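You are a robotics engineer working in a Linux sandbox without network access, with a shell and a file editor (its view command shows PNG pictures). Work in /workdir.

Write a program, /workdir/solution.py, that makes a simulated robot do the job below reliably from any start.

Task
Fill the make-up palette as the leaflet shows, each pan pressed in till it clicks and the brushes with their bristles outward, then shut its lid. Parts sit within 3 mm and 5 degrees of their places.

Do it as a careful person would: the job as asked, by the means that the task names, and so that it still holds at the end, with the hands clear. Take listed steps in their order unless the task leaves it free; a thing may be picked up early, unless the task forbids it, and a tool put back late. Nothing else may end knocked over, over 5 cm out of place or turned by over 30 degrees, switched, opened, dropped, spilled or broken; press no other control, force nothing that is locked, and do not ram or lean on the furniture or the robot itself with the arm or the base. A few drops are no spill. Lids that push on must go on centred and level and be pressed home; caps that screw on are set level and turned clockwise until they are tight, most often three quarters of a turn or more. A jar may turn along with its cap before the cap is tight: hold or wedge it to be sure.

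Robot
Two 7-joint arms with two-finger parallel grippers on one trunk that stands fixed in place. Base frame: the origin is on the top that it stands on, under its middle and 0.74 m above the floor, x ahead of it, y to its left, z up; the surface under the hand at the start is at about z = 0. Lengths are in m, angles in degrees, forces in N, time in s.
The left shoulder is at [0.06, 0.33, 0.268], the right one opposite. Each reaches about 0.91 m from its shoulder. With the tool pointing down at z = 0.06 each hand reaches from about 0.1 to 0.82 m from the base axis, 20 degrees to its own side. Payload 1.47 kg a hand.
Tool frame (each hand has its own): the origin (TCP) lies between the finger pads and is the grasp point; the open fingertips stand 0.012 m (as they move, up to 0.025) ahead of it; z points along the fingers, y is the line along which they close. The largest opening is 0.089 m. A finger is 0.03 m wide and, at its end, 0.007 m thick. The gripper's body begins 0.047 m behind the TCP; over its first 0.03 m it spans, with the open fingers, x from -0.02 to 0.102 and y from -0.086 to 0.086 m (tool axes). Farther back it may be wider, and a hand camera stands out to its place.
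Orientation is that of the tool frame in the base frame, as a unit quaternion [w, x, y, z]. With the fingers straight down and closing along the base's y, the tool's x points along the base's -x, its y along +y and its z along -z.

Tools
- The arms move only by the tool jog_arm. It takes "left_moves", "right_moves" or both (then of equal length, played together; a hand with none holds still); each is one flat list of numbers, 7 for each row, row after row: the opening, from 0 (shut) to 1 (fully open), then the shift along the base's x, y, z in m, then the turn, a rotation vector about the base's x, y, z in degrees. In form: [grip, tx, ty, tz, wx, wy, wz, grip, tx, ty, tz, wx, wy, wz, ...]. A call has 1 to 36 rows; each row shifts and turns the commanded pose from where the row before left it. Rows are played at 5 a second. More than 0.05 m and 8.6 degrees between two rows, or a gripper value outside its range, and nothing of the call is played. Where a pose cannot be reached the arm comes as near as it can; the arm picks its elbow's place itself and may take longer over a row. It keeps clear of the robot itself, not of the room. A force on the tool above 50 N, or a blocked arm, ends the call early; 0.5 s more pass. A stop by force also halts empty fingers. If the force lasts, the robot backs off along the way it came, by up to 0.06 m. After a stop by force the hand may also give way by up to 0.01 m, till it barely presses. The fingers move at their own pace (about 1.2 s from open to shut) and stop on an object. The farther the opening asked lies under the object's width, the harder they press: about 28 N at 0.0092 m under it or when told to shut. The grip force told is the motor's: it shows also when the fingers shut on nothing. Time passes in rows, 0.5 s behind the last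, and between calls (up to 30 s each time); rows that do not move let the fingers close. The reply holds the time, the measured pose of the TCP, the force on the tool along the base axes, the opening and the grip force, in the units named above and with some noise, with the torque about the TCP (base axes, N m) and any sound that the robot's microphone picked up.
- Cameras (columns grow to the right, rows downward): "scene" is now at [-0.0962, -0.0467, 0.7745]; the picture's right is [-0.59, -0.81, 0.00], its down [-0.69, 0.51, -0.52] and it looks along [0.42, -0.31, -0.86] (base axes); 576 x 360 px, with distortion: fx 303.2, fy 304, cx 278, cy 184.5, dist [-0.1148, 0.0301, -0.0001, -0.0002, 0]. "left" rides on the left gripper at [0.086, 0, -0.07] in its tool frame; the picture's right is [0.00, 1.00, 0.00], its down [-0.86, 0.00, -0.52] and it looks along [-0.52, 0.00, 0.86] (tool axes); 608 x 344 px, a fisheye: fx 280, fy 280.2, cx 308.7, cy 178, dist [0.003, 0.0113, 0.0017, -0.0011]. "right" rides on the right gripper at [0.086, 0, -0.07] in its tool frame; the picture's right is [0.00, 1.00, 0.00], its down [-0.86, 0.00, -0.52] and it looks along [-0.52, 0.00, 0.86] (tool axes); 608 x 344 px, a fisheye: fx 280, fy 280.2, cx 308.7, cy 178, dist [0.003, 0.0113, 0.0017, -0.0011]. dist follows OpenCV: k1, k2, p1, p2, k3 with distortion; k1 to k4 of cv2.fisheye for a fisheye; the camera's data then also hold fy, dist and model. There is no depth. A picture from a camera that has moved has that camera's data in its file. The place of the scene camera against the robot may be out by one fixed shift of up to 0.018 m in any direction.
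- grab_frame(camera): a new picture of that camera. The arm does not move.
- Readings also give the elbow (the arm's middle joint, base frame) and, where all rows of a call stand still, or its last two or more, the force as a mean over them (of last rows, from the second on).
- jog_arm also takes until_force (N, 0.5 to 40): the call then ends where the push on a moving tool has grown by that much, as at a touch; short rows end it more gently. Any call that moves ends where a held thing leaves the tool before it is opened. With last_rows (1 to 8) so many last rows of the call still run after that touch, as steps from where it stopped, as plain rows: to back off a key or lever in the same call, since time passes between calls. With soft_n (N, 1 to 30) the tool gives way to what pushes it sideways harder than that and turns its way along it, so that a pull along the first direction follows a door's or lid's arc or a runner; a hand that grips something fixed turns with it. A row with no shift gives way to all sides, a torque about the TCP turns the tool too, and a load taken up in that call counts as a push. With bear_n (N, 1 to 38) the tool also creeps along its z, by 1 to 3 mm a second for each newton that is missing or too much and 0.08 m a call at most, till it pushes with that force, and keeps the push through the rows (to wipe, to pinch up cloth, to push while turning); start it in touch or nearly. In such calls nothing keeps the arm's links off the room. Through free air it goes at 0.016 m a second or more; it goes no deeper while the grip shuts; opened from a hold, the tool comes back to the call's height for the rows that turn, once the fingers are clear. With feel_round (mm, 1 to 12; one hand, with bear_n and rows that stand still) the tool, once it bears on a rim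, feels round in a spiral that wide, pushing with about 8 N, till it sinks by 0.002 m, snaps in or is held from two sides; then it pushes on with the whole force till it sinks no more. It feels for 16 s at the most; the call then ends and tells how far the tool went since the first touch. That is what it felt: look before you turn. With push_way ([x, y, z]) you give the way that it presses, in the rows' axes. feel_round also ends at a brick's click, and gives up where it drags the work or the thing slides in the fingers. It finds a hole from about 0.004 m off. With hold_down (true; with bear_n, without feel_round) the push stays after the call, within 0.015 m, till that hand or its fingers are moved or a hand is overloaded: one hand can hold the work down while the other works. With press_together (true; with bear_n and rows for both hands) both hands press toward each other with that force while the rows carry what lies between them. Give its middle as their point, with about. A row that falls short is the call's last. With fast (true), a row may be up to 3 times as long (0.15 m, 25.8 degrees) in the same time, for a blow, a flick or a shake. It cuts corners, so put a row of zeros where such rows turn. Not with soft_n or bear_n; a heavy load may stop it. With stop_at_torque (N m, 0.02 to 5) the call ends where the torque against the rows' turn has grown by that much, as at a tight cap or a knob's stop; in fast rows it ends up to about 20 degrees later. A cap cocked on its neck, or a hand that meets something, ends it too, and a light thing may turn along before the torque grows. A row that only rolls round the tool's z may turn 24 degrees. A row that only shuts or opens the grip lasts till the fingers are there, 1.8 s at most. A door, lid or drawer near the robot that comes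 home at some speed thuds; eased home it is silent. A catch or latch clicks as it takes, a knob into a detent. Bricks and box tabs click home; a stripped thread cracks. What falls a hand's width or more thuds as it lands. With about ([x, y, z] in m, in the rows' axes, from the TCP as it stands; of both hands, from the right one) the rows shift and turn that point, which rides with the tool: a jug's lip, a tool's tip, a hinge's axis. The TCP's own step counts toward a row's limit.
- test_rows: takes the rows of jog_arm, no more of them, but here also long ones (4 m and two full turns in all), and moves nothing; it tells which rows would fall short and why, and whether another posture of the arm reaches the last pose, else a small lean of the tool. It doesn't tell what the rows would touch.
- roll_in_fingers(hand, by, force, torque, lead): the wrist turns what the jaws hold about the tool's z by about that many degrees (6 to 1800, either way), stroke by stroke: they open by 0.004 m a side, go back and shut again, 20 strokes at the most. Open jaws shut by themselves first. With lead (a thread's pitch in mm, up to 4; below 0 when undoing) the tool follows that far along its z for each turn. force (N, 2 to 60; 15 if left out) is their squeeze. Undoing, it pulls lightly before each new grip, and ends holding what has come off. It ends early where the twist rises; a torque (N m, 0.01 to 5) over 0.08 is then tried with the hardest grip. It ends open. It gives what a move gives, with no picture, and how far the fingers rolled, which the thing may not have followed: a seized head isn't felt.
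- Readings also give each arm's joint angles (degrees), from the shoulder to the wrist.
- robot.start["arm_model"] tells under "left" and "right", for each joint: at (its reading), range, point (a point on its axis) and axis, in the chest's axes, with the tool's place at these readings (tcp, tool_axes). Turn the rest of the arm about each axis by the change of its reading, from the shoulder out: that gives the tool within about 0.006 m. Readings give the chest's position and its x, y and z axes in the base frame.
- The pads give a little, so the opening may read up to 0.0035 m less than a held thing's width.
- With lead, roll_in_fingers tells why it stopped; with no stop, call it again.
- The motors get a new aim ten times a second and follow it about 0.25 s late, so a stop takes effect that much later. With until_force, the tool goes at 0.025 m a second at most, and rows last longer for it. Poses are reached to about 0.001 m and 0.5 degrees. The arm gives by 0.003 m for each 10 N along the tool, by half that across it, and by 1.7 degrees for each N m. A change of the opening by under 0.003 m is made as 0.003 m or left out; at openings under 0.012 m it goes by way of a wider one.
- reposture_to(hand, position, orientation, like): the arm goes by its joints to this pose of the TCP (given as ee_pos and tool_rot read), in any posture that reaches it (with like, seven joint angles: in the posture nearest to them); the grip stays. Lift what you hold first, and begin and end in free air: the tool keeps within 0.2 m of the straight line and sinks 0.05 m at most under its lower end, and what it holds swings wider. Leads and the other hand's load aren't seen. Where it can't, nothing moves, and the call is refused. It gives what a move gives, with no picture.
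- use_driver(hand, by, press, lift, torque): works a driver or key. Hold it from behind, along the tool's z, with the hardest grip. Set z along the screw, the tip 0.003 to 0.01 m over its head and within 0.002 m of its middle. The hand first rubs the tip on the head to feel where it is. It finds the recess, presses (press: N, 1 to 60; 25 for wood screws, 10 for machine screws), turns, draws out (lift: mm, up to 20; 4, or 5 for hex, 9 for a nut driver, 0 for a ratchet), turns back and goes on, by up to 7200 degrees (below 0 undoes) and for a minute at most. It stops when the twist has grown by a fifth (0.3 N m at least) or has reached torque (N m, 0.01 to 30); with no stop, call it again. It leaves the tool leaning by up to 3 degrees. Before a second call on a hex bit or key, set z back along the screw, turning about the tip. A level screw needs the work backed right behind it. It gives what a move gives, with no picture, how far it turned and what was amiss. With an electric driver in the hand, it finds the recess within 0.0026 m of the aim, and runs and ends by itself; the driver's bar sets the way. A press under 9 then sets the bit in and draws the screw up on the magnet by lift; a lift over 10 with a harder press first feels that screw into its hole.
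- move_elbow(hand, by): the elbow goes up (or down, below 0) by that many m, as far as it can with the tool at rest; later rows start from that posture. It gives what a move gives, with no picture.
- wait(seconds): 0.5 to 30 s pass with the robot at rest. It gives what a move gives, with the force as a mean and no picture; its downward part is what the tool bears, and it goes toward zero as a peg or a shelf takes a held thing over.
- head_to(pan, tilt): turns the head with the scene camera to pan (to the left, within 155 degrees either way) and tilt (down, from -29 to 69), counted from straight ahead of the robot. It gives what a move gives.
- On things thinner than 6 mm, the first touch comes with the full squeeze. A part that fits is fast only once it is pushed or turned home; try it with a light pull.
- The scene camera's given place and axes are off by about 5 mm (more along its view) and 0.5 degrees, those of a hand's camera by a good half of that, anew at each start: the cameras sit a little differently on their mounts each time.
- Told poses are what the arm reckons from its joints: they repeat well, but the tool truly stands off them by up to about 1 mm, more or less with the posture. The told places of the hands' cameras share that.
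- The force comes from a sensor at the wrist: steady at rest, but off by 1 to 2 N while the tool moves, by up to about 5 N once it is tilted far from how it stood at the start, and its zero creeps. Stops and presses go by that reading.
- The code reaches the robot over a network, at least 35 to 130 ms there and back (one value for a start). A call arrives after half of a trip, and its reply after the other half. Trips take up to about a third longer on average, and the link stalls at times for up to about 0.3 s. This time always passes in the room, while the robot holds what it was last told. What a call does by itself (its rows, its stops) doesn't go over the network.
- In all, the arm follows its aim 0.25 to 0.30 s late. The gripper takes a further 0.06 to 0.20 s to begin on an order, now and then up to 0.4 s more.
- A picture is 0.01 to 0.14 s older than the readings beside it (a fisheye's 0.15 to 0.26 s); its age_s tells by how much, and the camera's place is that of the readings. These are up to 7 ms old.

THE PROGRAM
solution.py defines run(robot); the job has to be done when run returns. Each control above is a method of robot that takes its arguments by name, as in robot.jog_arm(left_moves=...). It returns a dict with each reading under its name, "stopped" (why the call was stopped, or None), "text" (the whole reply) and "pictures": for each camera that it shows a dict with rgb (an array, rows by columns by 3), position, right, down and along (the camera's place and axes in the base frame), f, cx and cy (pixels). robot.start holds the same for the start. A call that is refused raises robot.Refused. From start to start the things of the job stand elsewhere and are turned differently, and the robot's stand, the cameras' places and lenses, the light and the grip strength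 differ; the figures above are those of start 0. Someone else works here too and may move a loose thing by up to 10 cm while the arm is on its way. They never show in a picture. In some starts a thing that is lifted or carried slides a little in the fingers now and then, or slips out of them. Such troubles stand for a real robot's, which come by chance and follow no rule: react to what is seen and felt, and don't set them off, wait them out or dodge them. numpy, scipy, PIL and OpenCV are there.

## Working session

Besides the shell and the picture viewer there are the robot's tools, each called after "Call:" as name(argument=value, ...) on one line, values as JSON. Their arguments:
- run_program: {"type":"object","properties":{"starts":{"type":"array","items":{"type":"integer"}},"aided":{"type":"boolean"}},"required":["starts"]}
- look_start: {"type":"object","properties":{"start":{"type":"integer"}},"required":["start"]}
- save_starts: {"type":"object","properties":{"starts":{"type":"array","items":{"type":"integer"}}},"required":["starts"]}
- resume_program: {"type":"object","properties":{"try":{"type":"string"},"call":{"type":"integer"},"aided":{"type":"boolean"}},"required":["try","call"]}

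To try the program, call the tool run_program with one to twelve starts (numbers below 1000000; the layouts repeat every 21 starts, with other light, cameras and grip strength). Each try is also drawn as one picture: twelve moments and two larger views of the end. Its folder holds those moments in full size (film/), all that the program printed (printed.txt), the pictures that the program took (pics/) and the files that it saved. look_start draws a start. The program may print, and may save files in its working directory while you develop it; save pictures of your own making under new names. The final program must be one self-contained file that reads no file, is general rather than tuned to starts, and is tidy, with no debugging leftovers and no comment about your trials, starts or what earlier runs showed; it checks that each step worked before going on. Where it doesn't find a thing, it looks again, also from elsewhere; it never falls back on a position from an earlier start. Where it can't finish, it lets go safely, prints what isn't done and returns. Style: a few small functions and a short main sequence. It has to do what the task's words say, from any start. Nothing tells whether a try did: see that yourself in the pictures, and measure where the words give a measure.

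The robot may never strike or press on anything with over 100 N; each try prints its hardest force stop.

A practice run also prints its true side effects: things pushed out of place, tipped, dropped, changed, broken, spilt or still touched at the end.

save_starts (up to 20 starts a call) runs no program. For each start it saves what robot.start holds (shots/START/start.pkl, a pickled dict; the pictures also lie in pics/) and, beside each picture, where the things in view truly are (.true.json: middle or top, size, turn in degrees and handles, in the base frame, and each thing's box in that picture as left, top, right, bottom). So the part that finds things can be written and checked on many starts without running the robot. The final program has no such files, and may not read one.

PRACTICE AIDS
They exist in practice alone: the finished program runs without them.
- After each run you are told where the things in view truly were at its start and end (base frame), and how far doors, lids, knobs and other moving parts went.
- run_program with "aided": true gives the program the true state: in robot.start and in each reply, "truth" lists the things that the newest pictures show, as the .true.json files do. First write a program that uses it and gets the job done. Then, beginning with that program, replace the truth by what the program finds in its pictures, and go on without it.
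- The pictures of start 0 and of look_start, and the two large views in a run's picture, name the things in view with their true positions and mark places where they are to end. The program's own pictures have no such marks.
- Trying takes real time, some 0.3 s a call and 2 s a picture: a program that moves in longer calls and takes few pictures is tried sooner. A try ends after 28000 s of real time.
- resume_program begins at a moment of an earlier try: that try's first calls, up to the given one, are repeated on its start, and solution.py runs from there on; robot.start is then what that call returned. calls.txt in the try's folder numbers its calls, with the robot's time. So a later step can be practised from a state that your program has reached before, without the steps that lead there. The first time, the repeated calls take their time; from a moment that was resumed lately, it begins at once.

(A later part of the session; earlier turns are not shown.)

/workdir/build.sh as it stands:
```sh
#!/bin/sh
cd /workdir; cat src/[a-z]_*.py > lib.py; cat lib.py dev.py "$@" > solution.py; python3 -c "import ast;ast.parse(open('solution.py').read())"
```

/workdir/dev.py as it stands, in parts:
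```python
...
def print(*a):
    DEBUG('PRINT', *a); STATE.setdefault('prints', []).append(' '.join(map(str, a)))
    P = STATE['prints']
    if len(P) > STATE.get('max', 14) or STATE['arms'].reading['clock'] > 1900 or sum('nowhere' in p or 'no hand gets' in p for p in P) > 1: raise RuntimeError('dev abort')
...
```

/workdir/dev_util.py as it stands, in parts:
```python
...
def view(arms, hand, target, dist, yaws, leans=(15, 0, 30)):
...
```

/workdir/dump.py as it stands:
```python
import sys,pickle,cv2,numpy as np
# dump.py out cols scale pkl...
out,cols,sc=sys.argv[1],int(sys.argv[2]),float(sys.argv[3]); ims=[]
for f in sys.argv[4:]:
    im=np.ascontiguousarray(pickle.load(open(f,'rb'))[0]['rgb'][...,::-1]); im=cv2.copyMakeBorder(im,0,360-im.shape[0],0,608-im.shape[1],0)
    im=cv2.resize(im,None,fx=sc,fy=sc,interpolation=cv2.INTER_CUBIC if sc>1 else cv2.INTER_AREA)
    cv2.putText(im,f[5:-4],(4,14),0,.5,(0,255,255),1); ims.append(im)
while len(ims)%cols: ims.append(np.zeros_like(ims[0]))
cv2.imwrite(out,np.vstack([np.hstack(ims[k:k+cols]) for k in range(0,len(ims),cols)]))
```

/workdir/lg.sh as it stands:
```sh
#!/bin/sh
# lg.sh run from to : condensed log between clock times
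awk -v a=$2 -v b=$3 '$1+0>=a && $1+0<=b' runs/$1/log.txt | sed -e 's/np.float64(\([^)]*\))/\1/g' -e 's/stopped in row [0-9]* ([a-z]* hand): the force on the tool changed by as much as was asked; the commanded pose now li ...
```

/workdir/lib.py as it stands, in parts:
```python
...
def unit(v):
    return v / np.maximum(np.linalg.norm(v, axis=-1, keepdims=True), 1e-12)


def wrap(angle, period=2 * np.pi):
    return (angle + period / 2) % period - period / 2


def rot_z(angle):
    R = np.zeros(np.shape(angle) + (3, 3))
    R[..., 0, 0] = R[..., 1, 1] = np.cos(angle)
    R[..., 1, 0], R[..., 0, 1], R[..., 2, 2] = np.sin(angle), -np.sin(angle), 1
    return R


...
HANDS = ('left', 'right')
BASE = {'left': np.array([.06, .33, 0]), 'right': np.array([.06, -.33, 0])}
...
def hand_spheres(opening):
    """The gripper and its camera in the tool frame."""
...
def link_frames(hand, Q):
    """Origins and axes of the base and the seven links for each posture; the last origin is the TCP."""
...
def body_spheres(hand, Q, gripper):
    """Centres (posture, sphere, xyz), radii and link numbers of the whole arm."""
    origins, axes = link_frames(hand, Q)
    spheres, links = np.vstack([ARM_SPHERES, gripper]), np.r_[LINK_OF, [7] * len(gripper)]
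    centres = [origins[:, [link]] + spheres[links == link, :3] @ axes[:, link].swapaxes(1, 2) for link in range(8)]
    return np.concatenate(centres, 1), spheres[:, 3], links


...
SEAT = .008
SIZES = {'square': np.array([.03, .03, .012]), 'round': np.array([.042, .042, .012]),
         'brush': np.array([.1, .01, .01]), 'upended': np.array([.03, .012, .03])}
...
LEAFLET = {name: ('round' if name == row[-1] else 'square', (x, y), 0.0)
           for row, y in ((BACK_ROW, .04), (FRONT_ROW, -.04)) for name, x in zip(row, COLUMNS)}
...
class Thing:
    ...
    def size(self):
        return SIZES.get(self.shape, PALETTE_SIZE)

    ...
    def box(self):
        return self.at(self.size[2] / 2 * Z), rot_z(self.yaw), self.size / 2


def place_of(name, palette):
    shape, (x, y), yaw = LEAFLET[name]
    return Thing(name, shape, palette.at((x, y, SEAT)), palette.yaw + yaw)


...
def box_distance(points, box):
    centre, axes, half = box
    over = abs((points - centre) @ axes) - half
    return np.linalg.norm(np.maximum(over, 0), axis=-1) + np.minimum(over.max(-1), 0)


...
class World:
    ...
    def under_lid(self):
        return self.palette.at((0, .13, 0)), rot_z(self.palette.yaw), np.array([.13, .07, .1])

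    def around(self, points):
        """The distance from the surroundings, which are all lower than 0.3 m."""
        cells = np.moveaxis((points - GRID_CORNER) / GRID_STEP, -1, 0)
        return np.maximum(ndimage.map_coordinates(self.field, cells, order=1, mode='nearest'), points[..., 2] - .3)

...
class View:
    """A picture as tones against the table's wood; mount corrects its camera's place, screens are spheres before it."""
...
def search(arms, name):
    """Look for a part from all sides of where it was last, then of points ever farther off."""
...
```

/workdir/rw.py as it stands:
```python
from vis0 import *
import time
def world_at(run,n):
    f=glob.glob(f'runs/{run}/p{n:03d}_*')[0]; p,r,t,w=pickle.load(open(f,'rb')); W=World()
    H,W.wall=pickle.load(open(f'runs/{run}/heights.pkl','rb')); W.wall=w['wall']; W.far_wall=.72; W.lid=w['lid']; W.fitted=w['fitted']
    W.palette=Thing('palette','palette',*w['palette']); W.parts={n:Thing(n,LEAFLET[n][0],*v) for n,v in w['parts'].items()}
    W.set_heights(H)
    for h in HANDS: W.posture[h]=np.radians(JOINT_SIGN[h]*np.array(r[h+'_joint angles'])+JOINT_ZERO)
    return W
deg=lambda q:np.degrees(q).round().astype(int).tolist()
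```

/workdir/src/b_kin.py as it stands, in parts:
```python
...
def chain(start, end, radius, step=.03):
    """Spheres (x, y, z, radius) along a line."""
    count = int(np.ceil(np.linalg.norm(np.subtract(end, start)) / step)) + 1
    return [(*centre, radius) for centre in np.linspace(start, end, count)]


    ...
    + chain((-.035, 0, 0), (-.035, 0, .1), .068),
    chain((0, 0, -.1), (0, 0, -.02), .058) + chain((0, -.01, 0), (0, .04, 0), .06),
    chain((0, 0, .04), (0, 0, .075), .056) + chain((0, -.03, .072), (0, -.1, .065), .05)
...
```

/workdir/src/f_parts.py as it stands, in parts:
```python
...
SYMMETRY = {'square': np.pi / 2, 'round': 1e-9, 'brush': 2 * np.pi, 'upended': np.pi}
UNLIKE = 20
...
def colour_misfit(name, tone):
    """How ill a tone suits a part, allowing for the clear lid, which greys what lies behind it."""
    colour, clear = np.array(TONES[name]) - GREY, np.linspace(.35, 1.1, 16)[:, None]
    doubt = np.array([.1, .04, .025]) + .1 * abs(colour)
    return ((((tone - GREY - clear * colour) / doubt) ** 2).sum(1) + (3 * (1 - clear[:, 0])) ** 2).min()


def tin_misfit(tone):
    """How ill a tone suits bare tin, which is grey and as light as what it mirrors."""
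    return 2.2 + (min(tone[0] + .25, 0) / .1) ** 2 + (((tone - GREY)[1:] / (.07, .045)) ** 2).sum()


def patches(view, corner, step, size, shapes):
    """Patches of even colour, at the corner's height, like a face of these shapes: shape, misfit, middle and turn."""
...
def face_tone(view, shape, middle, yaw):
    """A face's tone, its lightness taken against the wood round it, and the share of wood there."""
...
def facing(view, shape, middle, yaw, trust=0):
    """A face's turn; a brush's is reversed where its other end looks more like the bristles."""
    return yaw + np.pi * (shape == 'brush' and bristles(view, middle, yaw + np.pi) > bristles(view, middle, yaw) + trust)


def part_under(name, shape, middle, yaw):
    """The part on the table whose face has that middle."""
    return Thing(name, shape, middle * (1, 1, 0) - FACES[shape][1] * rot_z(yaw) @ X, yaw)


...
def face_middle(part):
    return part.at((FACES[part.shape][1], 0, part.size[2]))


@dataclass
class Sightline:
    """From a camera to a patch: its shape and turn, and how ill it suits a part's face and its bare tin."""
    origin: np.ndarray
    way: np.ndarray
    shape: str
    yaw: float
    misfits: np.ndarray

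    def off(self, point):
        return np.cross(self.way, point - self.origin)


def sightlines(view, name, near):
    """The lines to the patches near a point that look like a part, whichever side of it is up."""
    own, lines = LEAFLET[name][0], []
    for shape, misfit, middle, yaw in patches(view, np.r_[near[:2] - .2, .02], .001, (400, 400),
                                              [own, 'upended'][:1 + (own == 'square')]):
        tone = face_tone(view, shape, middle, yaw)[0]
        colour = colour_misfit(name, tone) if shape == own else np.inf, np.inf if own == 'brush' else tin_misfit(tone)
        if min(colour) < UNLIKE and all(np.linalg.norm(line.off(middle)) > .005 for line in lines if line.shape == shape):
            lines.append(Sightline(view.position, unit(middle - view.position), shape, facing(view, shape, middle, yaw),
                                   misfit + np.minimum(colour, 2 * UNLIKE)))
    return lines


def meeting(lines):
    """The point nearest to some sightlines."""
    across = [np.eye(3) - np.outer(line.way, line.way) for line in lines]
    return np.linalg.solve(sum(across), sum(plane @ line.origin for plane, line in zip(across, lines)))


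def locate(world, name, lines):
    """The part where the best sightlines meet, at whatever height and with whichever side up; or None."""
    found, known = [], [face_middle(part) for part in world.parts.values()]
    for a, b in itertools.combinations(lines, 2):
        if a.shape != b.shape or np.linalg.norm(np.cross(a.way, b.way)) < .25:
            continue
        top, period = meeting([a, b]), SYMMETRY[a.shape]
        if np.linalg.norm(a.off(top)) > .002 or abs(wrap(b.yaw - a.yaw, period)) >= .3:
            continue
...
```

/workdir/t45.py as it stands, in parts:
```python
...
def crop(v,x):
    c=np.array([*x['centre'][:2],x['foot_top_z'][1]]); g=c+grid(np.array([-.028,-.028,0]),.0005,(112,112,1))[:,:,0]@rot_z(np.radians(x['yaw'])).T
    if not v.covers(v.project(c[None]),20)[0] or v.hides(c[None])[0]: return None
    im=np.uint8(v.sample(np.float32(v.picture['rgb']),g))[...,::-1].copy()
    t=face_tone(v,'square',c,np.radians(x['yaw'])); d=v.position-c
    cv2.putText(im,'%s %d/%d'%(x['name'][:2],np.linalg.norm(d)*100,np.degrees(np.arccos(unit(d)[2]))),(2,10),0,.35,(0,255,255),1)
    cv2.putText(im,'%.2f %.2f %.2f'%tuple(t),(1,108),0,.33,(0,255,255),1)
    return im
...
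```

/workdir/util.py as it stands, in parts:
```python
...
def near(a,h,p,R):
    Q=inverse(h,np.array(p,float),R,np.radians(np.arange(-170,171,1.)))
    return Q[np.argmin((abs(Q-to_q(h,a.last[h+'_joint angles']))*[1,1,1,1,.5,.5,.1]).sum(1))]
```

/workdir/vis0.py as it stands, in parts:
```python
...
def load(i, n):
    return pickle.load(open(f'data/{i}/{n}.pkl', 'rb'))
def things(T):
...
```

```bash
cd /workdir; cat carveshow.py | head -20
```

```text
from kin import *
import pickle,cv2,sys
out=pickle.load(open('carved.pkl','rb')); S=spheres(CAPS,.01); rows=[]
for l in range(1,8):
    X=out[l]; row=[]
    for a,b in((0,1),(0,2),(1,2)):
        im=np.full((290,290,3),255,np.uint8); T=lambda x,y:(int(145+x*600),int(145-(y+(.06 if l==7 and b==2 else 0))*600))
        H=np.zeros((290,290))
        for x in X: u,v=T(x[a],x[b]); H[max(v-2,0):v+2,max(u-2,0):u+2]+=1
        im[H>0]=(220-np.minimum(H[H>0]*4,150))[:,None]
        for k in np.arange(-.2,.21,.05): cv2.line(im,T(k,-.3),T(k,.3),(255,200,200) if abs(k)>.01 else (255,0,0));cv2.line(im,T(-.3,k),T(.3,k),(255,200,200) if abs(k)>.01 else (255,0,0))
        m=np.zeros((290,290),np.uint8)
        for s in S[S[:,0]==l]: cv2.circle(m,T(s[1+a],s[1+b]),int(s[4]*600),255,-1)
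        cv2.drawContours(im,cv2.findContours(m,cv2.RETR_EXTERNAL,cv2.CHAIN_APPROX_NONE)[0],-1,(0,0,255),1)
        cv2.putText(im,f"{l} {'xyz'[a]}{'xyz'[b]}",(3,15),0,.5,(0,0,0)); row.append(im)
    rows.append(np.vstack(row))
cv2.imwrite('pics/a.png',np.hstack(rows))
```

```bash
cd /workdir && cat > t75.py <<'E'
from vis0 import *
import re
rows={}
for run in sorted(os.listdir('runs')):
    if run<'026' or not os.path.exists(f'runs/{run}/log.txt'): continue
    refused=False
    for l in open(f'runs/{run}/log.txt'):
        if 'REFUSED' in l: refused=True
        m=re.match(r' *([\d.]+) +hop (\w+) \[(.*?)\] .*dev (\d+) T (\S+) (\S+).* w (\S+)',l)
        if not m: continue
        h=m[2]; q=np.radians(eval(m[3])); o=HANDS[h=='left']
        c,r,k=body_spheres(h,q,hand_spheres(float(m[7]))); d=c[0]-BASE[o]
        D=np.linalg.norm(d-np.clip(d[:,2:],.2,.3)*Z,axis=1)-r; i=D.argmin()
        if (refused or int(m[4])<6) and D.min()<.135: rows[m[3]]=(D.min(),h[0],k[i],'REF' if refused else 'ok ',d[i].round(2))
        refused=False
for r in sorted(rows.values(),key=lambda r:r[0])[:60]: print('%.3f'%r[0],*r[1:],end=' | ')
E
python3 t75.py
```

```text
0.049 l 7 REF [0.03 0.01 0.36] | 0.053 l 7 REF [0.04 0.01 0.36] | 0.054 l 7 REF [0.04 0.02 0.37] | 0.056 l 7 REF [0.03 0.02 0.37] | 0.057 l 7 REF [0.04 0.02 0.37] | 0.071 l 7 ok  [ 0.09 -0.01  0.28] | 0.079 l 7 ok  [0.08 0.01 0.37] | 0.085 r 7 REF [ 0.04 -0.08  0.37] | 0.087 l 7 ok  [-0.    0.11  0.17] | 0.092 r 7 REF [ 0.02 -0.1   0.16] | 0.094 l 7 ok  [ 0.12 -0.01  0.2 ] | 0.095 r 6 REF [ 0.09 -0.11  0.22] | 0.096 l 7 ok  [ 0.12 -0.01  0.2 ] | 0.097 l 7 ok  [0.12 0.01 0.32] | 0.097 l 7 ok  [-0.07  0.1   0.22] | 0.097 r 6 REF [ 0.09 -0.11  0.23] | 0.097 l 7 ok  [0.12 0.03 0.21] | 0.099 l 7 ok  [0.11 0.03 0.33] | 0.099 l 7 ok  [0.12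 0.03 0.33] | 0.100 l 7 ok  [0.11 0.05 0.29] | 0.100 r 7 REF [ 0.04 -0.12  0.32] | 0.100 l 7 ok  [0.12 0.02 0.23] | 0.100 l 7 ok  [ 0.12 -0.01  0.28] | 0.101 l 7 ok  [0.12 0.03 0.32] | 0.101 r 6 REF [ 0.1  -0.11  0.22] | 0.101 r 6 REF [ 0.09 -0.11  0.34] | 0.102 l 7 ok  [0.12 0.02 0.28] | 0.102 r 6 REF [ 0.1  -0.11  0.22] | 0.103 l 7 ok  [0.12 0.01 0.2 ] | 0.103 l 7 ok  [0.12 0.03 0.32] | 0.104 l 5 ok  [0.13 0.04 0.35] | 0.104 r 7 REF [ 0.04 -0.12  0.32] | 0.104 l 7 ok  [0.09 0.06 0.37] | 0.105 l 7 ok  [0.02 0.12 0.16] | 0.105 l 7 ok  [0.12 0.03 0.21] | 0.105 l 5 ok  [0.09 0.07 0.39] | 0.105 l 7 ok  [0.13 0.01 0.27] | 0.105 l 5 ok  [0.12 0.05 0.36] | 0.105 l 7 ok  [0.13 0.   0.31] | 0.105 l 7 ok  [0.12 0.04 0.32] | 0.106 l 7 ok  [0.13 0.01 0.2 ] | 0.107 r 6 REF [ 0.03 -0.15  0.32] | 0.109 l 7 ok  [0.13 0.03 0.32] | 0.109 l 7 ok  [0.13 0.01 0.23] | 0.109 r 6 REF [ 0.04 -0.15  0.32] | 0.109 r 7 ok  [ 0.01 -0.13  0.22] | 0.109 r 7 REF [ 0.02 -0.12  0.17] | 0.110 r 6 ok  [ 0.04 -0.15  0.2 ] | 0.110 l 5 ok  [0.13 0.04 0.36] | 0.110 r 7 REF [ 0.04 -0.12  0.19] | 0.110 l 7 ok  [-0.1   0.09  0.21] | 0.110 l 7 ok  [0.09 0.1  0.21] | 0.111 l 7 ok  [0.13 0.02 0.32] | 0.111 l 7 ok  [0.13 0.01 0.25] | 0.111 r 6 ok  [ 0.03 -0.15  0.2 ] | 0.111 l 7 ok  [ 0.13 -0.01  0.21] | 0.111 l 7 ok  [0.13 0.02 0.26] | 0.112 r 7 ok  [-0.01 -0.14  0.27] | 0.112 l 5 ok  [0.14 0.05 0.35] | 0.112 r 7 ok  [-0.01 -0.14  0.21] | 
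```

```bash
cd /workdir && cat > t76.py <<'E'
from vis0 import *
import re
rows={}
for run in sorted(os.listdir('runs')):
    if run<'026' or not os.path.exists(f'runs/{run}/log.txt'): continue
    refused=False
    for l in open(f'runs/{run}/log.txt'):
        if 'REFUSED' in l: refused=True
        m=re.match(r' *([\d.]+) +hop (\w+) \[(.*?)\] .*dev (\d+) T (\S+) (\S+).* w (\S+)',l)
        if not m: continue
        h=m[2]; q=np.radians(eval(m[3]))
        c,r,k=body_spheres(h,q,hand_spheres(float(m[7]))); o,a=link_frames(h,q); d=(c[0][k>=5]-o[0,1])@a[0,1]
        D=np.linalg.norm(d-(0,-.06,0),axis=1)-r[k>=5]-.066; i=D.argmin()
        if (refused or int(m[4])<6) and D.min()<.05: rows[m[3]]=(D.min(),h[0],k[k>=5][i],'REF' if refused else 'ok ',d[i].round(2))
        refused=False
for r in sorted(rows.values(),key=lambda r:r[0])[:40]: print('%.3f'%r[0],*r[1:],end=' | ')
E
python3 t76.py; ./lg.sh 034_start10 720 905 200 | grep -v " hop \| jog " | head -50
```

```text
-0.053 l 7 REF [-0.   -0.08 -0.  ] | -0.047 l 7 REF [ 0.   -0.08 -0.  ] | -0.046 l 7 REF [ 0.02 -0.07 -0.01] | -0.044 l 7 REF [-0.   -0.08 -0.01] | -0.042 l 7 REF [ 0.01 -0.08 -0.  ] | -0.041 l 7 REF [ 0.01 -0.09 -0.  ] | -0.040 l 7 REF [-0.02 -0.08 -0.  ] | -0.035 r 7 REF [-0.04 -0.08  0.01] | -0.033 l 7 REF [ 0.03 -0.08 -0.  ] | -0.031 l 7 REF [ 0.04 -0.07  0.  ] | -0.030 l 7 REF [ 0.04 -0.07  0.  ] | -0.030 r 7 ok  [-0.01 -0.12  0.  ] | -0.029 l 7 REF [-0.04 -0.07 -0.  ] | -0.028 l 7 REF [-0.03 -0.09 -0.  ] | -0.025 r 7 REF [ 0.05 -0.07  0.01] | -0.022 r 7 REF [ 0.05 -0.07  0.01] | -0.021 l 7 REF [ 0.02 -0.06  0.04] | -0.021 r 7 REF [ 0.05 -0.07  0.02] | -0.018 r 7 REF [ 0.06 -0.07  0.02] | -0.016 l 7 REF [ 0.01 -0.11  0.02] | -0.016 r 7 REF [ 0.06 -0.07  0.02] | -0.016 l 7 REF [-0.05 -0.06 -0.  ] | -0.012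 r 7 REF [ 0.06 -0.06  0.02] | -0.011 l 7 REF [-0.01 -0.08  0.05] | -0.010 l 7 REF [ 0.   -0.08  0.06] | -0.009 l 7 REF [-0.02 -0.08  0.05] | -0.009 l 7 ok  [ 0.01 -0.08  0.06] | -0.009 r 7 ok  [-0.02 -0.12 -0.05] | -0.007 l 7 ok  [ 0.02 -0.07  0.06] | -0.007 r 7 ok  [ 0.02 -0.14 -0.  ] | -0.007 r 7 ok  [ 0.05 -0.12  0.02] | -0.005 l 7 ok  [ 0.03 -0.04  0.05] | -0.005 r 6 REF [ 0.01 -0.16  0.01] | -0.005 r 6 ok  [ 0.03 -0.16  0.01] | -0.004 l 7 REF [ 0.04 -0.06  0.05] | -0.004 l 7 REF [ 0.01 -0.08  0.06] | -0.004 l 7 REF [ 0.05 -0.1  -0.  ] | -0.004 l 7 ok  [ 0.03 -0.08  0.06] | -0.003 l 7 REF [ 0.07 -0.05  0.01] | -0.002 l 7 REF [-0.01 -0.11  0.05] |  724.1 look 69 aim right
 734.2 look 70 aim right
 734.2 palette [ 0.2301 -0.1585 -0.0009] 274.03 err [-2.9 -0.5 -0.9] 0.0 all 0.74 share 0.72
 744.7 look 71 aim right
 752.0 look 72 aim right
 757.4 look 73 aim right
 764.6 look 74 aim right
 764.6 palette [ 2.325e-01 -1.580e-01 -2.000e-04] 274.23 err [-0.5 -0. -0.2] 0.2 all 0.85 share 0.78
 775.6 look 75 aim right
 785.7 look 76 aim right
 797.5 look 77 aim left
 797.5 palette [ 0.2333 -0.1572 -0. ] 274.3 err [ 0.3 0.8 -0. ] 0.3 all 0.85 share 0.85
 813.5 look 78 aim right
 820.8 look 79 aim right
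 827.2 look 80 aim right
 836.2 look 81 aim right
 836.2 palette [ 0.233 -0.1589 -0.0005] 274.33 err [ 0. -0.9 -0.5] 0.3 all 0.86 share 0.81
 840.5 REFUSED reposture_to it found no way there; nothing moved
 840.5 strayed to [38, 13, 7, 78, -2, 65, 131] it found no way there; nothing moved
 840.5 PRINT the right arm found no way
 840.5 PRINT moss is nowhere to be seen
 850.9 look 82 aim right
 850.9 palette [ 2.322e-01 -1.590e-01 -1.000e-04] 274.56 err [-0.8 -1. -0.1] 0.6 all 0.91 share 0.91
 857.7 look 83 aim right
 863.1 look 84 aim right
 868.1 look 85 aim right
 875.7 look 86 aim right
 875.7 palette [ 0.2301 -0.1591 -0.0008] 274.09 err [-2.9 -1.1 -0.8] 0.1 all 0.69 share 0.57
 884.4 look 87 aim right
 891.4 look 88 aim right
 895.4 look 89 aim right
 900.1 look 90 aim right
 900.1 palette [ 2.326e-01 -1.580e-01 -2.000e-04] 274.23 err [-0.4 0. -0.2] 0.2 all 0.86 share 0.83
 900.1 stray [ 0.1801 -0.0654 0. ] err [ 97.1 377.6 0. ] 9.2 [{'name': 'moss eye shadow pan', 'centre': [0.083, -0.443, 0.006], 'size': [0.03, 0.03, 0.012], 'yaw': 173.0, 'tilt': 0, 'foot_top_z': [0.0
 900.1 note found moss square flipped err [ 97.1 377.6 0. ] 9.2
 900.1 plan moss None None
 900.1 PRINT no hand gets at moss
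 900.1 Traceback (most recent call last):
```

```bash
cd /workdir && grep "survey wall" runs/034_start10/log.txt | cut -c1-900; python3 dump.py /tmp/d.png 3 .8 runs/034_start10/p006* runs/034_start10/p06[6-9]* runs/034_start10/p070*
```

```text
 119.5 survey wall -0.532 palette err [-0.8 -0.3  0. ] 0.1 parts 14 {'lagoon': 'err [-0.3 -0.1  0. ] -1.4', 'plum': 'err [-0.9  0.9  0. ] 1.0', 'cocoa': 'err [-0.5  0.1  0. ] 0.6', 'frost': 'err [0.2 0.8 0. ] -0.2', 'champagne': 'err [ 0.2 -0.3  0. ] 0.4', 'gilt': 'err [-0.8  1.2  0. ] -1.0', 'white brush': 'err [0.1 0.8 0. ] 0.3', 'petal': 'err [0.  0.5 0. ] 0.0', 'pink brush': 'err [-1.8  1.3  0. ] -0.0', 'slate': 'err [-1.5  0.2  0. ] 0.4', 'poppy': 'err [-1.9 -0.9  0. ] -0.0', 'copper': 'err [-1.  -0.5  0. ] 0.9', 'navy': 'err [-0.8 -0.7  0. ] 0.2', 'moss': 'err [ 0.  -0.7  0. ] 5.2'} mount {'left': [-0.0007, -0.0007, 0.0027, -0.0021, -0.0008, 0.003], 'right': [-0.0038, -0.0004, -0.002, 0.0023, -0.003, -0.0055], 'scene': [0.0, 0.0, 0.0, 0.0, 0.0, 0.0]}
```

View /tmp/d.png

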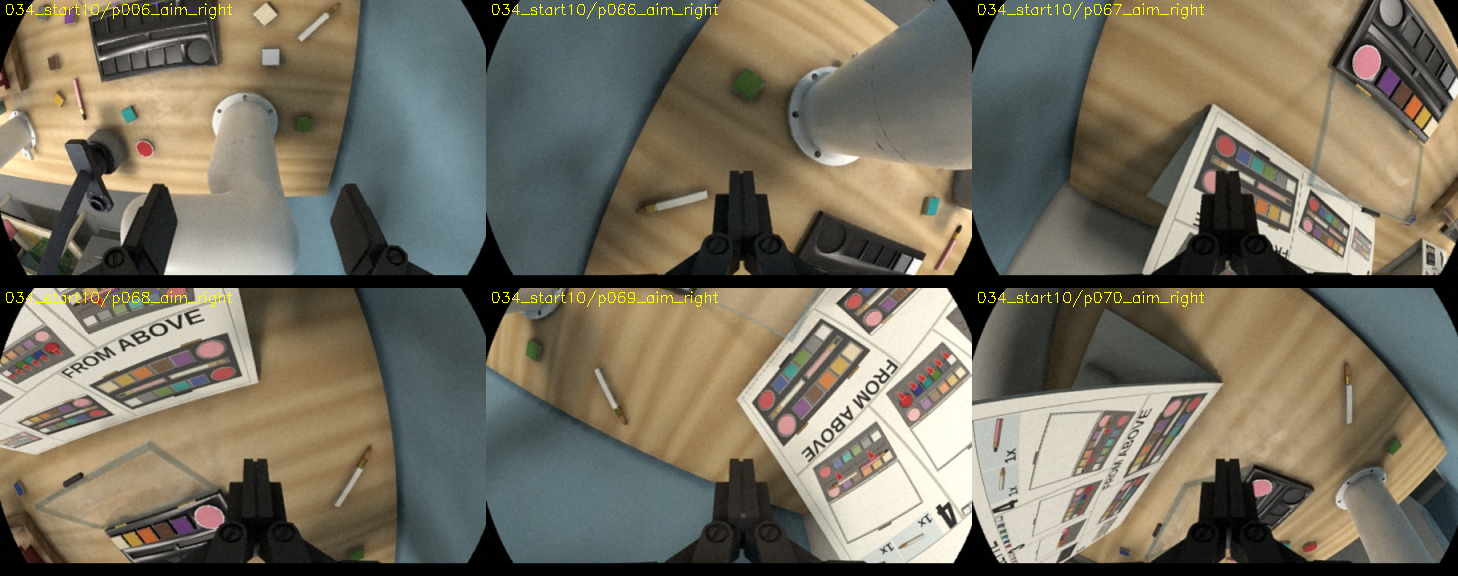

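```bash
cd /workdir && python3 - <<'E'
p='/workdir/src/f_parts.py'; s=open(p).read()
a=s.index('@dataclass\nclass Sightline')
s=s[:a]+'''@dataclass
class Sightline:
    """From a camera to a patch: its shape and turn, how ill it suits a part's face and its tin, the wood round it."""
    origin: np.ndarray
    way: np.ndarray
    shape: str
    yaw: float
    misfits: np.ndarray
    wood: float

    def off(self, point):
        return np.linalg.norm(np.cross(self.way, point - self.origin))

    def landing(self):
        """The patch's middle if it is the top of a part on the table."""
        return self.origin + self.way * (SIZES[self.shape][2] - self.origin[2]) / self.way[2]


def sightlines(view, name, near):
    """The lines to the patches near a point that look like a part, whichever side of it is up."""
    own, lines = LEAFLET[name][0], []
    for shape, misfit, middle, yaw in patches(view, np.r_[near[:2] - .2, .02], .001, (400, 400),
                                              [own, 'upended'][:1 + (own == 'square')]):
        tone, wood = face_tone(view, shape, middle, yaw)
        colour = colour_misfit(name, tone) if shape == own else np.inf, np.inf if own == 'brush' else tin_misfit(tone)
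        if min(colour) < UNLIKE and all(line.off(middle) > .005 for line in lines if line.shape == shape):
            lines.append(Sightline(view.position, unit(middle - view.position), shape, facing(view, shape, middle, yaw),
                                   misfit + np.minimum(colour, 2 * UNLIKE), wood))
    return lines


def meeting(lines):
    """The point nearest to some sightlines."""
    across = [np.eye(3) - np.outer(line.way, line.way) for line in lines]
    return np.linalg.solve(sum(across), sum(plane @ line.origin for plane, line in zip(across, lines)))


def crossings(lines):
    """The points where sightlines to like patches meet at a fair angle, each with the lines that agree on it."""
    for a, b in itertools.combinations(lines, 2):
        if a.shape == b.shape and np.linalg.norm(np.cross(a.way, b.way)) > .25 and a.off(top := meeting([a, b])) < .002:
            agreeing = [line for line in lines if line.shape == a.shape and line.off(top) < .003
                        and (a.shape == 'round' or abs(wrap(line.yaw - a.yaw, SYMMETRY[a.shape])) < .3)]
            if any(line is b for line in agreeing):
                yield meeting(agreeing), agreeing


def locate(world, name, lines):
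    """The part where sightlines meet, at whatever height, or else where a good one meets the bare table; or None."""
    found, known = [], [face_middle(part) for part in world.parts.values()]
    lines = [line for line in lines if all(line.off(top) > .004 for top in known)]
    for top, agreeing in (*crossings(lines), *((line.landing(), [line]) for line in lines if line.wood > .6)):
        first, misfits = agreeing[0], sum(line.misfits for line in agreeing)
        yaw = first.yaw + np.mean([wrap(line.yaw - first.yaw, SYMMETRY[first.shape]) for line in agreeing])
        part = part_under(name, first.shape, top, yaw)
        height, on_palette = top[2] - part.size[2], box_distance(part.foot + .005 * Z, world.palette.box()) < 0
        if (SEAT * on_palette - .004 < height < .035 and world.around(top[None] + .05 * Z)[0] > 0
                and all(np.linalg.norm(top - other) > .008 for other in known)):
            stray = on_palette or height > .004 or box_distance(part.foot, world.under_lid()) < 0
            part = replace(part, foot=part.foot + max(height, 0) * stray * Z, stray=stray, flipped=misfits.argmin() == 1)
            found.append((misfits.min() - UNLIKE * max(len(agreeing), 1.4), part))
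    cost, part = min(found, key=lambda pair: pair[0], default=(0, None))
    return part if cost < -UNLIKE else None
'''
open(p,'w').write(s)
p='/workdir/src/b_kin.py'; s=open(p).read()
s=s.replace("chain((0, -.01, 0), (0, .04, 0), .06)","chain((0, -.06, 0), (0, .04, 0), .06)")
open(p,'w').write(s)
E
./build.sh; cat > t77.py <<'E'
# replay searches: for each logged search, feed the views to locate
from rw import *
import re,sys
for run in sys.argv[1:]:
    L=open(f'runs/{run}/log.txt').read().split('\n'); pics=[]
    for l in L:
        m=re.match(r' *[\d.]+ look (\d+) (\w+)',l)
        if m: pics=pics+[int(m[1])] if m[2]=='aim' else []
        m=re.search(r'note found (.*?) (square|round|brush|upended) |PRINT (.*) is nowhere',l)
        if m and pics:
            name=m[1] or m[3]; name=name+' brush' if name in('pink','white') else name
            W=world_at(run,pics[-1]); W.parts.pop(name,None); lines=[]; out=[]
            for n in pics[-16:][:4] if len(pics)>8 else pics[-4:]:
                p,r,t,w=pickle.load(open(glob.glob(f'runs/{run}/p{n:03d}_*')[0],'rb')); v=View(p,w['mount'],w['screens'])
                T=things(t).get(name)
                if T is None: out.append('-'); continue
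                new=sightlines(v,name,T.foot); lines+=new
                for ls in (new,lines):
                    P=locate(W,name,ls); out.append('.' if P is None else '%.0f%s'%(1e3*np.linalg.norm((P.foot-T.foot)[:2]),'F'*int(P.flipped)+'s'*int(P.stray)+'U'*(P.shape=='upended')))
                out.append('|')
            tilt=[x['tilt'] for x in t if x['name'].startswith(name.split()[0]+' ')]
            print(run,name,tilt,' '.join(out)); pics=[]
E
python3 t77.py 034_start10 034_start4 034_start15 033_start1 033_start9 033_start14 033_start17 033_start10 032_start0 032_start7 032_start12; ./lg.sh 034_start6 536 580 200 | grep -v " hop "
```

```text
034_start10 plum [0] 2 2 | 1 1 | 1 1 | 1 1 |
034_start10 petal [0] 2 2 | 2 2 | 2 2 | 1 1 |
034_start10 slate [0] 1 1 | 1 1 | 1 1 | 0 1 |
034_start10 moss [0] 1 1 | . 1 | . 2 | 2 2 |
034_start10 moss [0] 1 1 | . 1 | . 1 | 2 2 |
034_start4 gilt [0] 2 2 | . 0 | 2 0 | 1 0 |
034_start15 gilt [0] 1 1 | 1 1 | 1 1 | 1 1 |
033_start1 copper [0] 1 1 | 1 0 | 1 0 | 0 0 |
033_start1 copper [180] . . | . 1Fs | . 1Fs | . 1Fs |
033_start1 copper [180] 1F 1F | 0F 1F | 0F 1F | 1F 1F |
033_start1 copper [0] 1 1 | 1 1 | 1 1 | 1 1 |
033_start1 frost [0] 1 1 | 1 1 | 1 1 |
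033_start9 cocoa [0] 2 2 | 0 1 | 1 1 | 0 1 |
033_start9 petal [0] 2 2 | 1 1 | 2 2 | 2 2 |
033_start9 white brush [0] . . | . 4 | . 3 | . 1 |
033_start9 white brush [0] . . | . 2 | . 2 | 2 2 |
033_start9 white brush [0] 2 2 | 2 1 | 2 1 | 1 1 |
033_start9 white brush [0] 4 4 | 3 3 | 4 3 | 4 4 |
033_start14 lagoon [0] 1 1 | 1 1 | 1 1 |
033_start14 navy [0] 1 1 | 1 0 | 0 0 | 1 0 |
033_start14 white brush [0] 2 2 | 1 1 | 2 2 | 1 2 |
033_start17 frost [0] 1 1 | 1 1 | 1 1 | 1 1 |
033_start10 copper [0] . . | . 1s | . 1s | . 1s |
032_start0 champagne [0] . . | 3 3 | . 3 | . 3 |
032_start0 champagne [] - - - -
032_start0 champagne [0] 1 1 | 0 0 | 0 0 | 0 0 |
032_start0 petal [180] 1F 1F | 2F 2F | . 1F | 1F 1F |
032_start0 petal [0] 2 2 | 2 2 | 1 2 | 1 1 |
032_start0 slate [0] 0 0 | 1 1 | 1 1 | 2 1 |
032_start0 slate [180] 1 1 | 0F 0F | 1F 1F | 1F 1F |
032_start0 slate [0] 1 1 | 1 1 | 1 1 | 2 1 |
032_start7 champagne [0] 4 4 | 1 5s | 1 3 | . 3 |
032_start7 champagne [180] 0F 0F | 0F 0F | 1F 0F | 1F 0F |
032_start7 champagne [0] 1 1 | 1 0 | 0 0 | 1 1 |
032_start7 petal [0] 2 2 | 1 1 | 1 1 | 1 1 |
032_start7 petal [0] 1 1 | 1 1 | 1 1 | 1 1 |
032_start7 petal [180] 1F 1F | 1F 1F | 2F 1F | 1F 1F |
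032_start7 petal [180] 1F 1F | 2F 1F | 1F 1F | 2F 1F |
032_start7 petal [0] 1 1 | 1 1 | 1 1 | 1 1 |
032_start7 slate [] - - - -
032_start7 slate [0] 1 1 | 2 1 | 1 1 | 1 1 |
032_start12 champagne [0] . . | . . | . . | . . |
032_start12 champagne [180] 0F 0F | 1F 1F | 2F 1F | 1F 1F |
032_start12 champagne [] - - - -
032_start12 champagne [0] 1 1 | 2 1 | 2 1 | 1 2 |
032_start12 petal [0] 1 1 | 2 1 | 1 1 | 1 1 |
032_start12 petal [0] 1 1 | 1 1 | 1 1 | 1 1 |
032_start12 petal [0] 1 1 | 2 1 | 1 1 | 1 1 |
032_start12 slate [0] 5 5 | . 2s | 4 1s | . 1s |
032_start12 slate [0] 1 1 | 2 1 | 2 1 | 1 1 |
032_start12 slate [180] 1F 1F | 1F 1F | 1F 1F | 1F 1F |
032_start12 slate [0] 0 0 | 1 1 | 2 1 | 1 1 |
 536.9 look 56 press_home right
 536.9 palette [ 0.2757 -0.2945 -0. ] 267.89 err [-0.3 0.5 -0. ] -0.1 all 0.84 share 0.82
 536.9 plan navy ('left', 15, 180) 1.8
 545.8 jog left 0 0.038 {} p [0.2398, 0.6419, 0.4215] off F [0.0, -0.2, 0.2] w 0.0379 
 550.7 strayed to [-42, 1, -10, 72, 16, 73, -96] 
 554.0 look 57 sight left
 554.0 sight navy [ 0.41 -0.0057 0. ] err [-1. -1.7 0. ] 0.3
 558.0 jog left 5 None {uf: 6} p [0.4119, -0.0041, 0.0344] off [0.8 0.7 0.6] F [0.9, -0.3, 0.1] w 0.0379 
 559.4 jog left 0 0 {} p [0.4117, -0.0054, 0.0344] off F [0.8, 0.0, 0.1] w 0.03 
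 564.0 jog left 20 None {} p [0.2345, -0.3323, 0.0752] off [ 0.3 1. -0.9] F [0.0, -0.4, 0.2] w 0.03 
 564.9 jog left 1 None {} p [0.2341, -0.3387, 0.0573] off [ 0.1 -0.2 -0.1] F [0.0, -0.5, 0.0] w 0.03 
 566.1 look 58 lower_in left
 566.1 palette [ 2.749e-01 -2.961e-01 1.000e-04] 267.77 err [-1.1 -1.1 0.1] -0.2 all 0.72 share 0.58
 568.6 jog left 3 None {'step': 0.002, uf: 4} p [0.234, -0.3407, 0.0485] off [ 0.9 -0.6 13. ] F [-0.2, -0.5, 0.1] w 0.03 {'stopped': "FSTOP", 'stopped in row 9 (left hand)': "the force on the tool cha
 568.6 touch navy 6.1
 571.8 jog left 13 None {} p [0.2336, -0.3396, 0.0456] off [0.5 0.5 1.6] F [0.3, -1.9, 2.4] w 0.03 
 571.8 note rub 3.2 2.4
 573.3 jog left 4 None {} p [0.2334, -0.3227, 0.1143] off [-1.2 0.3 -1.1] F [-0.1, -0.5, 0.3] w 0.03 
 574.3 jog left 1 None {} p [0.2333, -0.3404, 0.0575] off [ 0.2 -0.3 0.1] F [-0.6, -0.3, 0.3] w 0.03 
 575.5 look 59 lower_in left
 575.5 palette [ 0.2731 -0.2953 0.0003] 267.32 err [-0.9 -1.3 0.3] 0.3 all 0.77 share 0.68
 577.9 jog left 3 None {'step': 0.002, uf: 4} p [0.2315, -0.3394, 0.0485] off [ 0.4 -0.4 13. ] F [-0.1, -0.1, 0.2] w 0.03 {'stopped': "FSTOP", 'stopped in row 8 (left hand)': "the force on the tool ch
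 577.9 touch navy 6.1
```

```bash
cd /workdir && cat > /tmp/crop.py <<'E'
import sys,pickle,cv2,numpy as np,glob
# crop.py run n... : centre crops, enlarged
run=sys.argv[1]; ims=[]
for n in sys.argv[2:]:
    f=glob.glob(f'/workdir/runs/{run}/p{int(n):03d}_*')[0]; p,r,t,w=pickle.load(open(f,'rb'))
    im=np.ascontiguousarray(p['rgb'][110:300,190:430,::-1]); im=np.uint8(255*(im/255.)**.6); im=cv2.resize(im,None,fx=2,fy=2,interpolation=cv2.INTER_CUBIC)
    cv2.putText(im,f.split('/')[-1][:-4],(4,14),0,.5,(0,255,255),1); ims.append(im)
while len(ims)%3: ims.append(np.zeros_like(ims[0]))
cv2.imwrite('/tmp/d.png',np.vstack([np.hstack(ims[k:k+3]) for k in range(0,len(ims),3)]))
E
cp /tmp/crop.py crop.py; python3 crop.py 034_start6 57 58 59; python3 - <<'E'
import pickle,glob
for n in (57,58,59,60):
    f=glob.glob(f'/workdir/runs/034_start6/p{n:03d}_*')[0]; p,r,t,w=pickle.load(open(f,'rb'))
    print(n,[ (x['name'][:8],x['centre'],x['yaw'],x['tilt']) for x in t if x['name'].startswith('navy') or x['name']=='make-up palette'], r['left_ee_pos'])
E
```

```text
57 [('make-up ', [0.276, -0.295, 0.007], -92.0, 0), ('navy eye', [0.411, -0.004, 0.006], 128.0, 0)] [0.3992, -0.014, 0.1063]
58 [('make-up ', [0.276, -0.295, 0.007], -92.0, 0), ('navy eye', [0.234, -0.338, 0.028], -2.0, 4)] [0.2336, -0.3386, 0.0578]
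59 [('make-up ', [0.274, -0.294, 0.007], -93.0, 0), ('navy eye', [0.233, -0.339, 0.027], -2.0, 3)] [0.2328, -0.34, 0.0571]
60 [('make-up ', [0.274, -0.295, 0.007], -93.0, 0), ('navy eye', [0.411, -0.005, 0.006], 128.0, 0)] [0.3987, -0.014, 0.1077]
```

View /tmp/d.png

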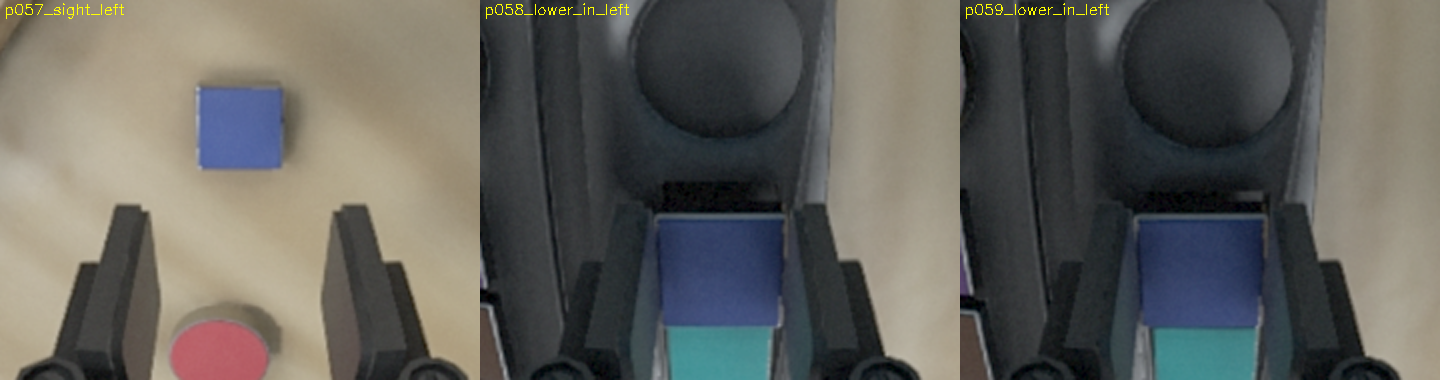

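```bash
cd /workdir && cat > t78.py <<'E'
from rw import *
import re,sys
rows=[]
for run in sorted(os.listdir('runs')):
    if run<'030': continue
    cur=None
    for l in open(f'runs/{run}/log.txt'):
        m=re.match(r' *[\d.]+ look (\d+) lower_in (\w+)',l)
        if m: cur=dict(run=run,n=int(m[1]),hand=m[2]); continue
        m=re.match(r' *[\d.]+ plan (.*?) \(\'\w+\', (\S+), ',l)
        if m: lean=m[2]
        m=re.match(r' *[\d.]+ touch (.*) (\S+)$',l)
        if m and cur:
            cur.update(name=m[1],t=float(m[2]),lean=lean,rub=None,F=None); rows.append(cur)
            p,r,t,w=pickle.load(open(glob.glob(f"runs/{run}/p{cur['n']:03d}_*")[0],'rb')); T=things(t or [])
            x=[x for x in t or [] if x['name'].startswith(m[1].split()[0]+' ')]
            if x and 'palette' in T:
                pl=place_of(m[1],T['palette']); cur.update(d=((np.array(x[0]['centre'])-pl.foot-(0,0,.015+pl.size[2]/2))@rot_z(T['palette'].yaw)*1e3).round(0),tilt=x[0]['tilt'],dy=np.degrees(wrap(np.radians(x[0]['yaw'])-pl.yaw,np.pi/2)).round())
        m=re.match(r' *[\d.]+ note rub (\S+) (\S+)',l)
        if m and cur: cur.update(rub=float(m[1]),F=float(m[2]))
print(len(rows),sum(r['rub'] is not None for r in rows))
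for r in rows:
    if (r['rub'] or r['t'])>1.9: print(*r.values())
ok=[r for r in rows if (r['rub'] or r['t'])<=1.9 and 'tilt' in r]
print('tilts',np.bincount([r['tilt'] for r in ok])[:10]); print('dz',np.percentile([r['d'][2] for r in ok],[5,50,95]))
E
python3 t78.py
```

```text
178 110
032_start0 34 right champagne 4.9 0 4.8 10.3 [-0.  0.  0.] 0 0.0
032_start0 37 right champagne 4.6 0 4.6 11.0 [11.  4.  0.] 0 0.0
032_start0 40 right champagne 5.2 0 4.8 11.8 [ 8. -2.  0.] 0 1.0
032_start0 43 left champagne 5.0 0 4.8 5.9 [ 8. -2.  0.] 0 0.0
032_start0 46 right champagne 4.8 0 4.4 10.6 [ 4.  0. -1.] 0 0.0
032_start0 49 left champagne 4.8 0 4.2 6.1 [ 6. -1.  0.] 0 0.0
033_start1 33 right copper 5.0 0 4.6 11.9 [-4. -2.  0.] 0 1.0
033_start1 34 right copper 6.6 0 3.0 2.0 [-2. -3. -3.] 0 1.0
033_start1 83 right navy 5.9 15 2.8 5.2 [-0. -0. -1.] 4 0.0
033_start1 84 right navy 4.8 15 2.7 6.4 [-2.  1. -2.] 1 1.0
033_start14 28 right copper 4.0 45 3.9 11.2 [-0. -1. -3.] 1 0.0
033_start14 29 right copper 4.1 45 3.9 11.5 [-0.  2. -3.] 1 0.0
033_start9 88 right moss 7.2 0 5.3 5.5 [ 0. -1. -4.] 1 0.0
033_start9 89 right moss 5.5 0 5.2 8.0 [-1. -1. -4.] 0 0.0
034_start6 34 left plum 3.1 -15 3.1 3.9 [-0.  1.  0.] 0 -1.0
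034_start6 35 left plum 3.4 -15 3.1 4.0 [ 2.  1. -2.] 1 -1.0
034_start6 58 left navy 6.1 15 3.2 2.4 [ 0. -0. -1.] 4 0.0
034_start6 59 left navy 6.1 15 2.8 2.6 [ 3.  1. -2.] 3 1.0
034_start6 64 left navy 6.6 15 3.3 2.3 [ 1. -2. -2.] 3 0.0
034_start6 65 left navy 6.1 15 2.9 3.0 [ 3.  1. -2.] 2 1.0
tilts [118  40]
dz [-1.  0.  1.]
```

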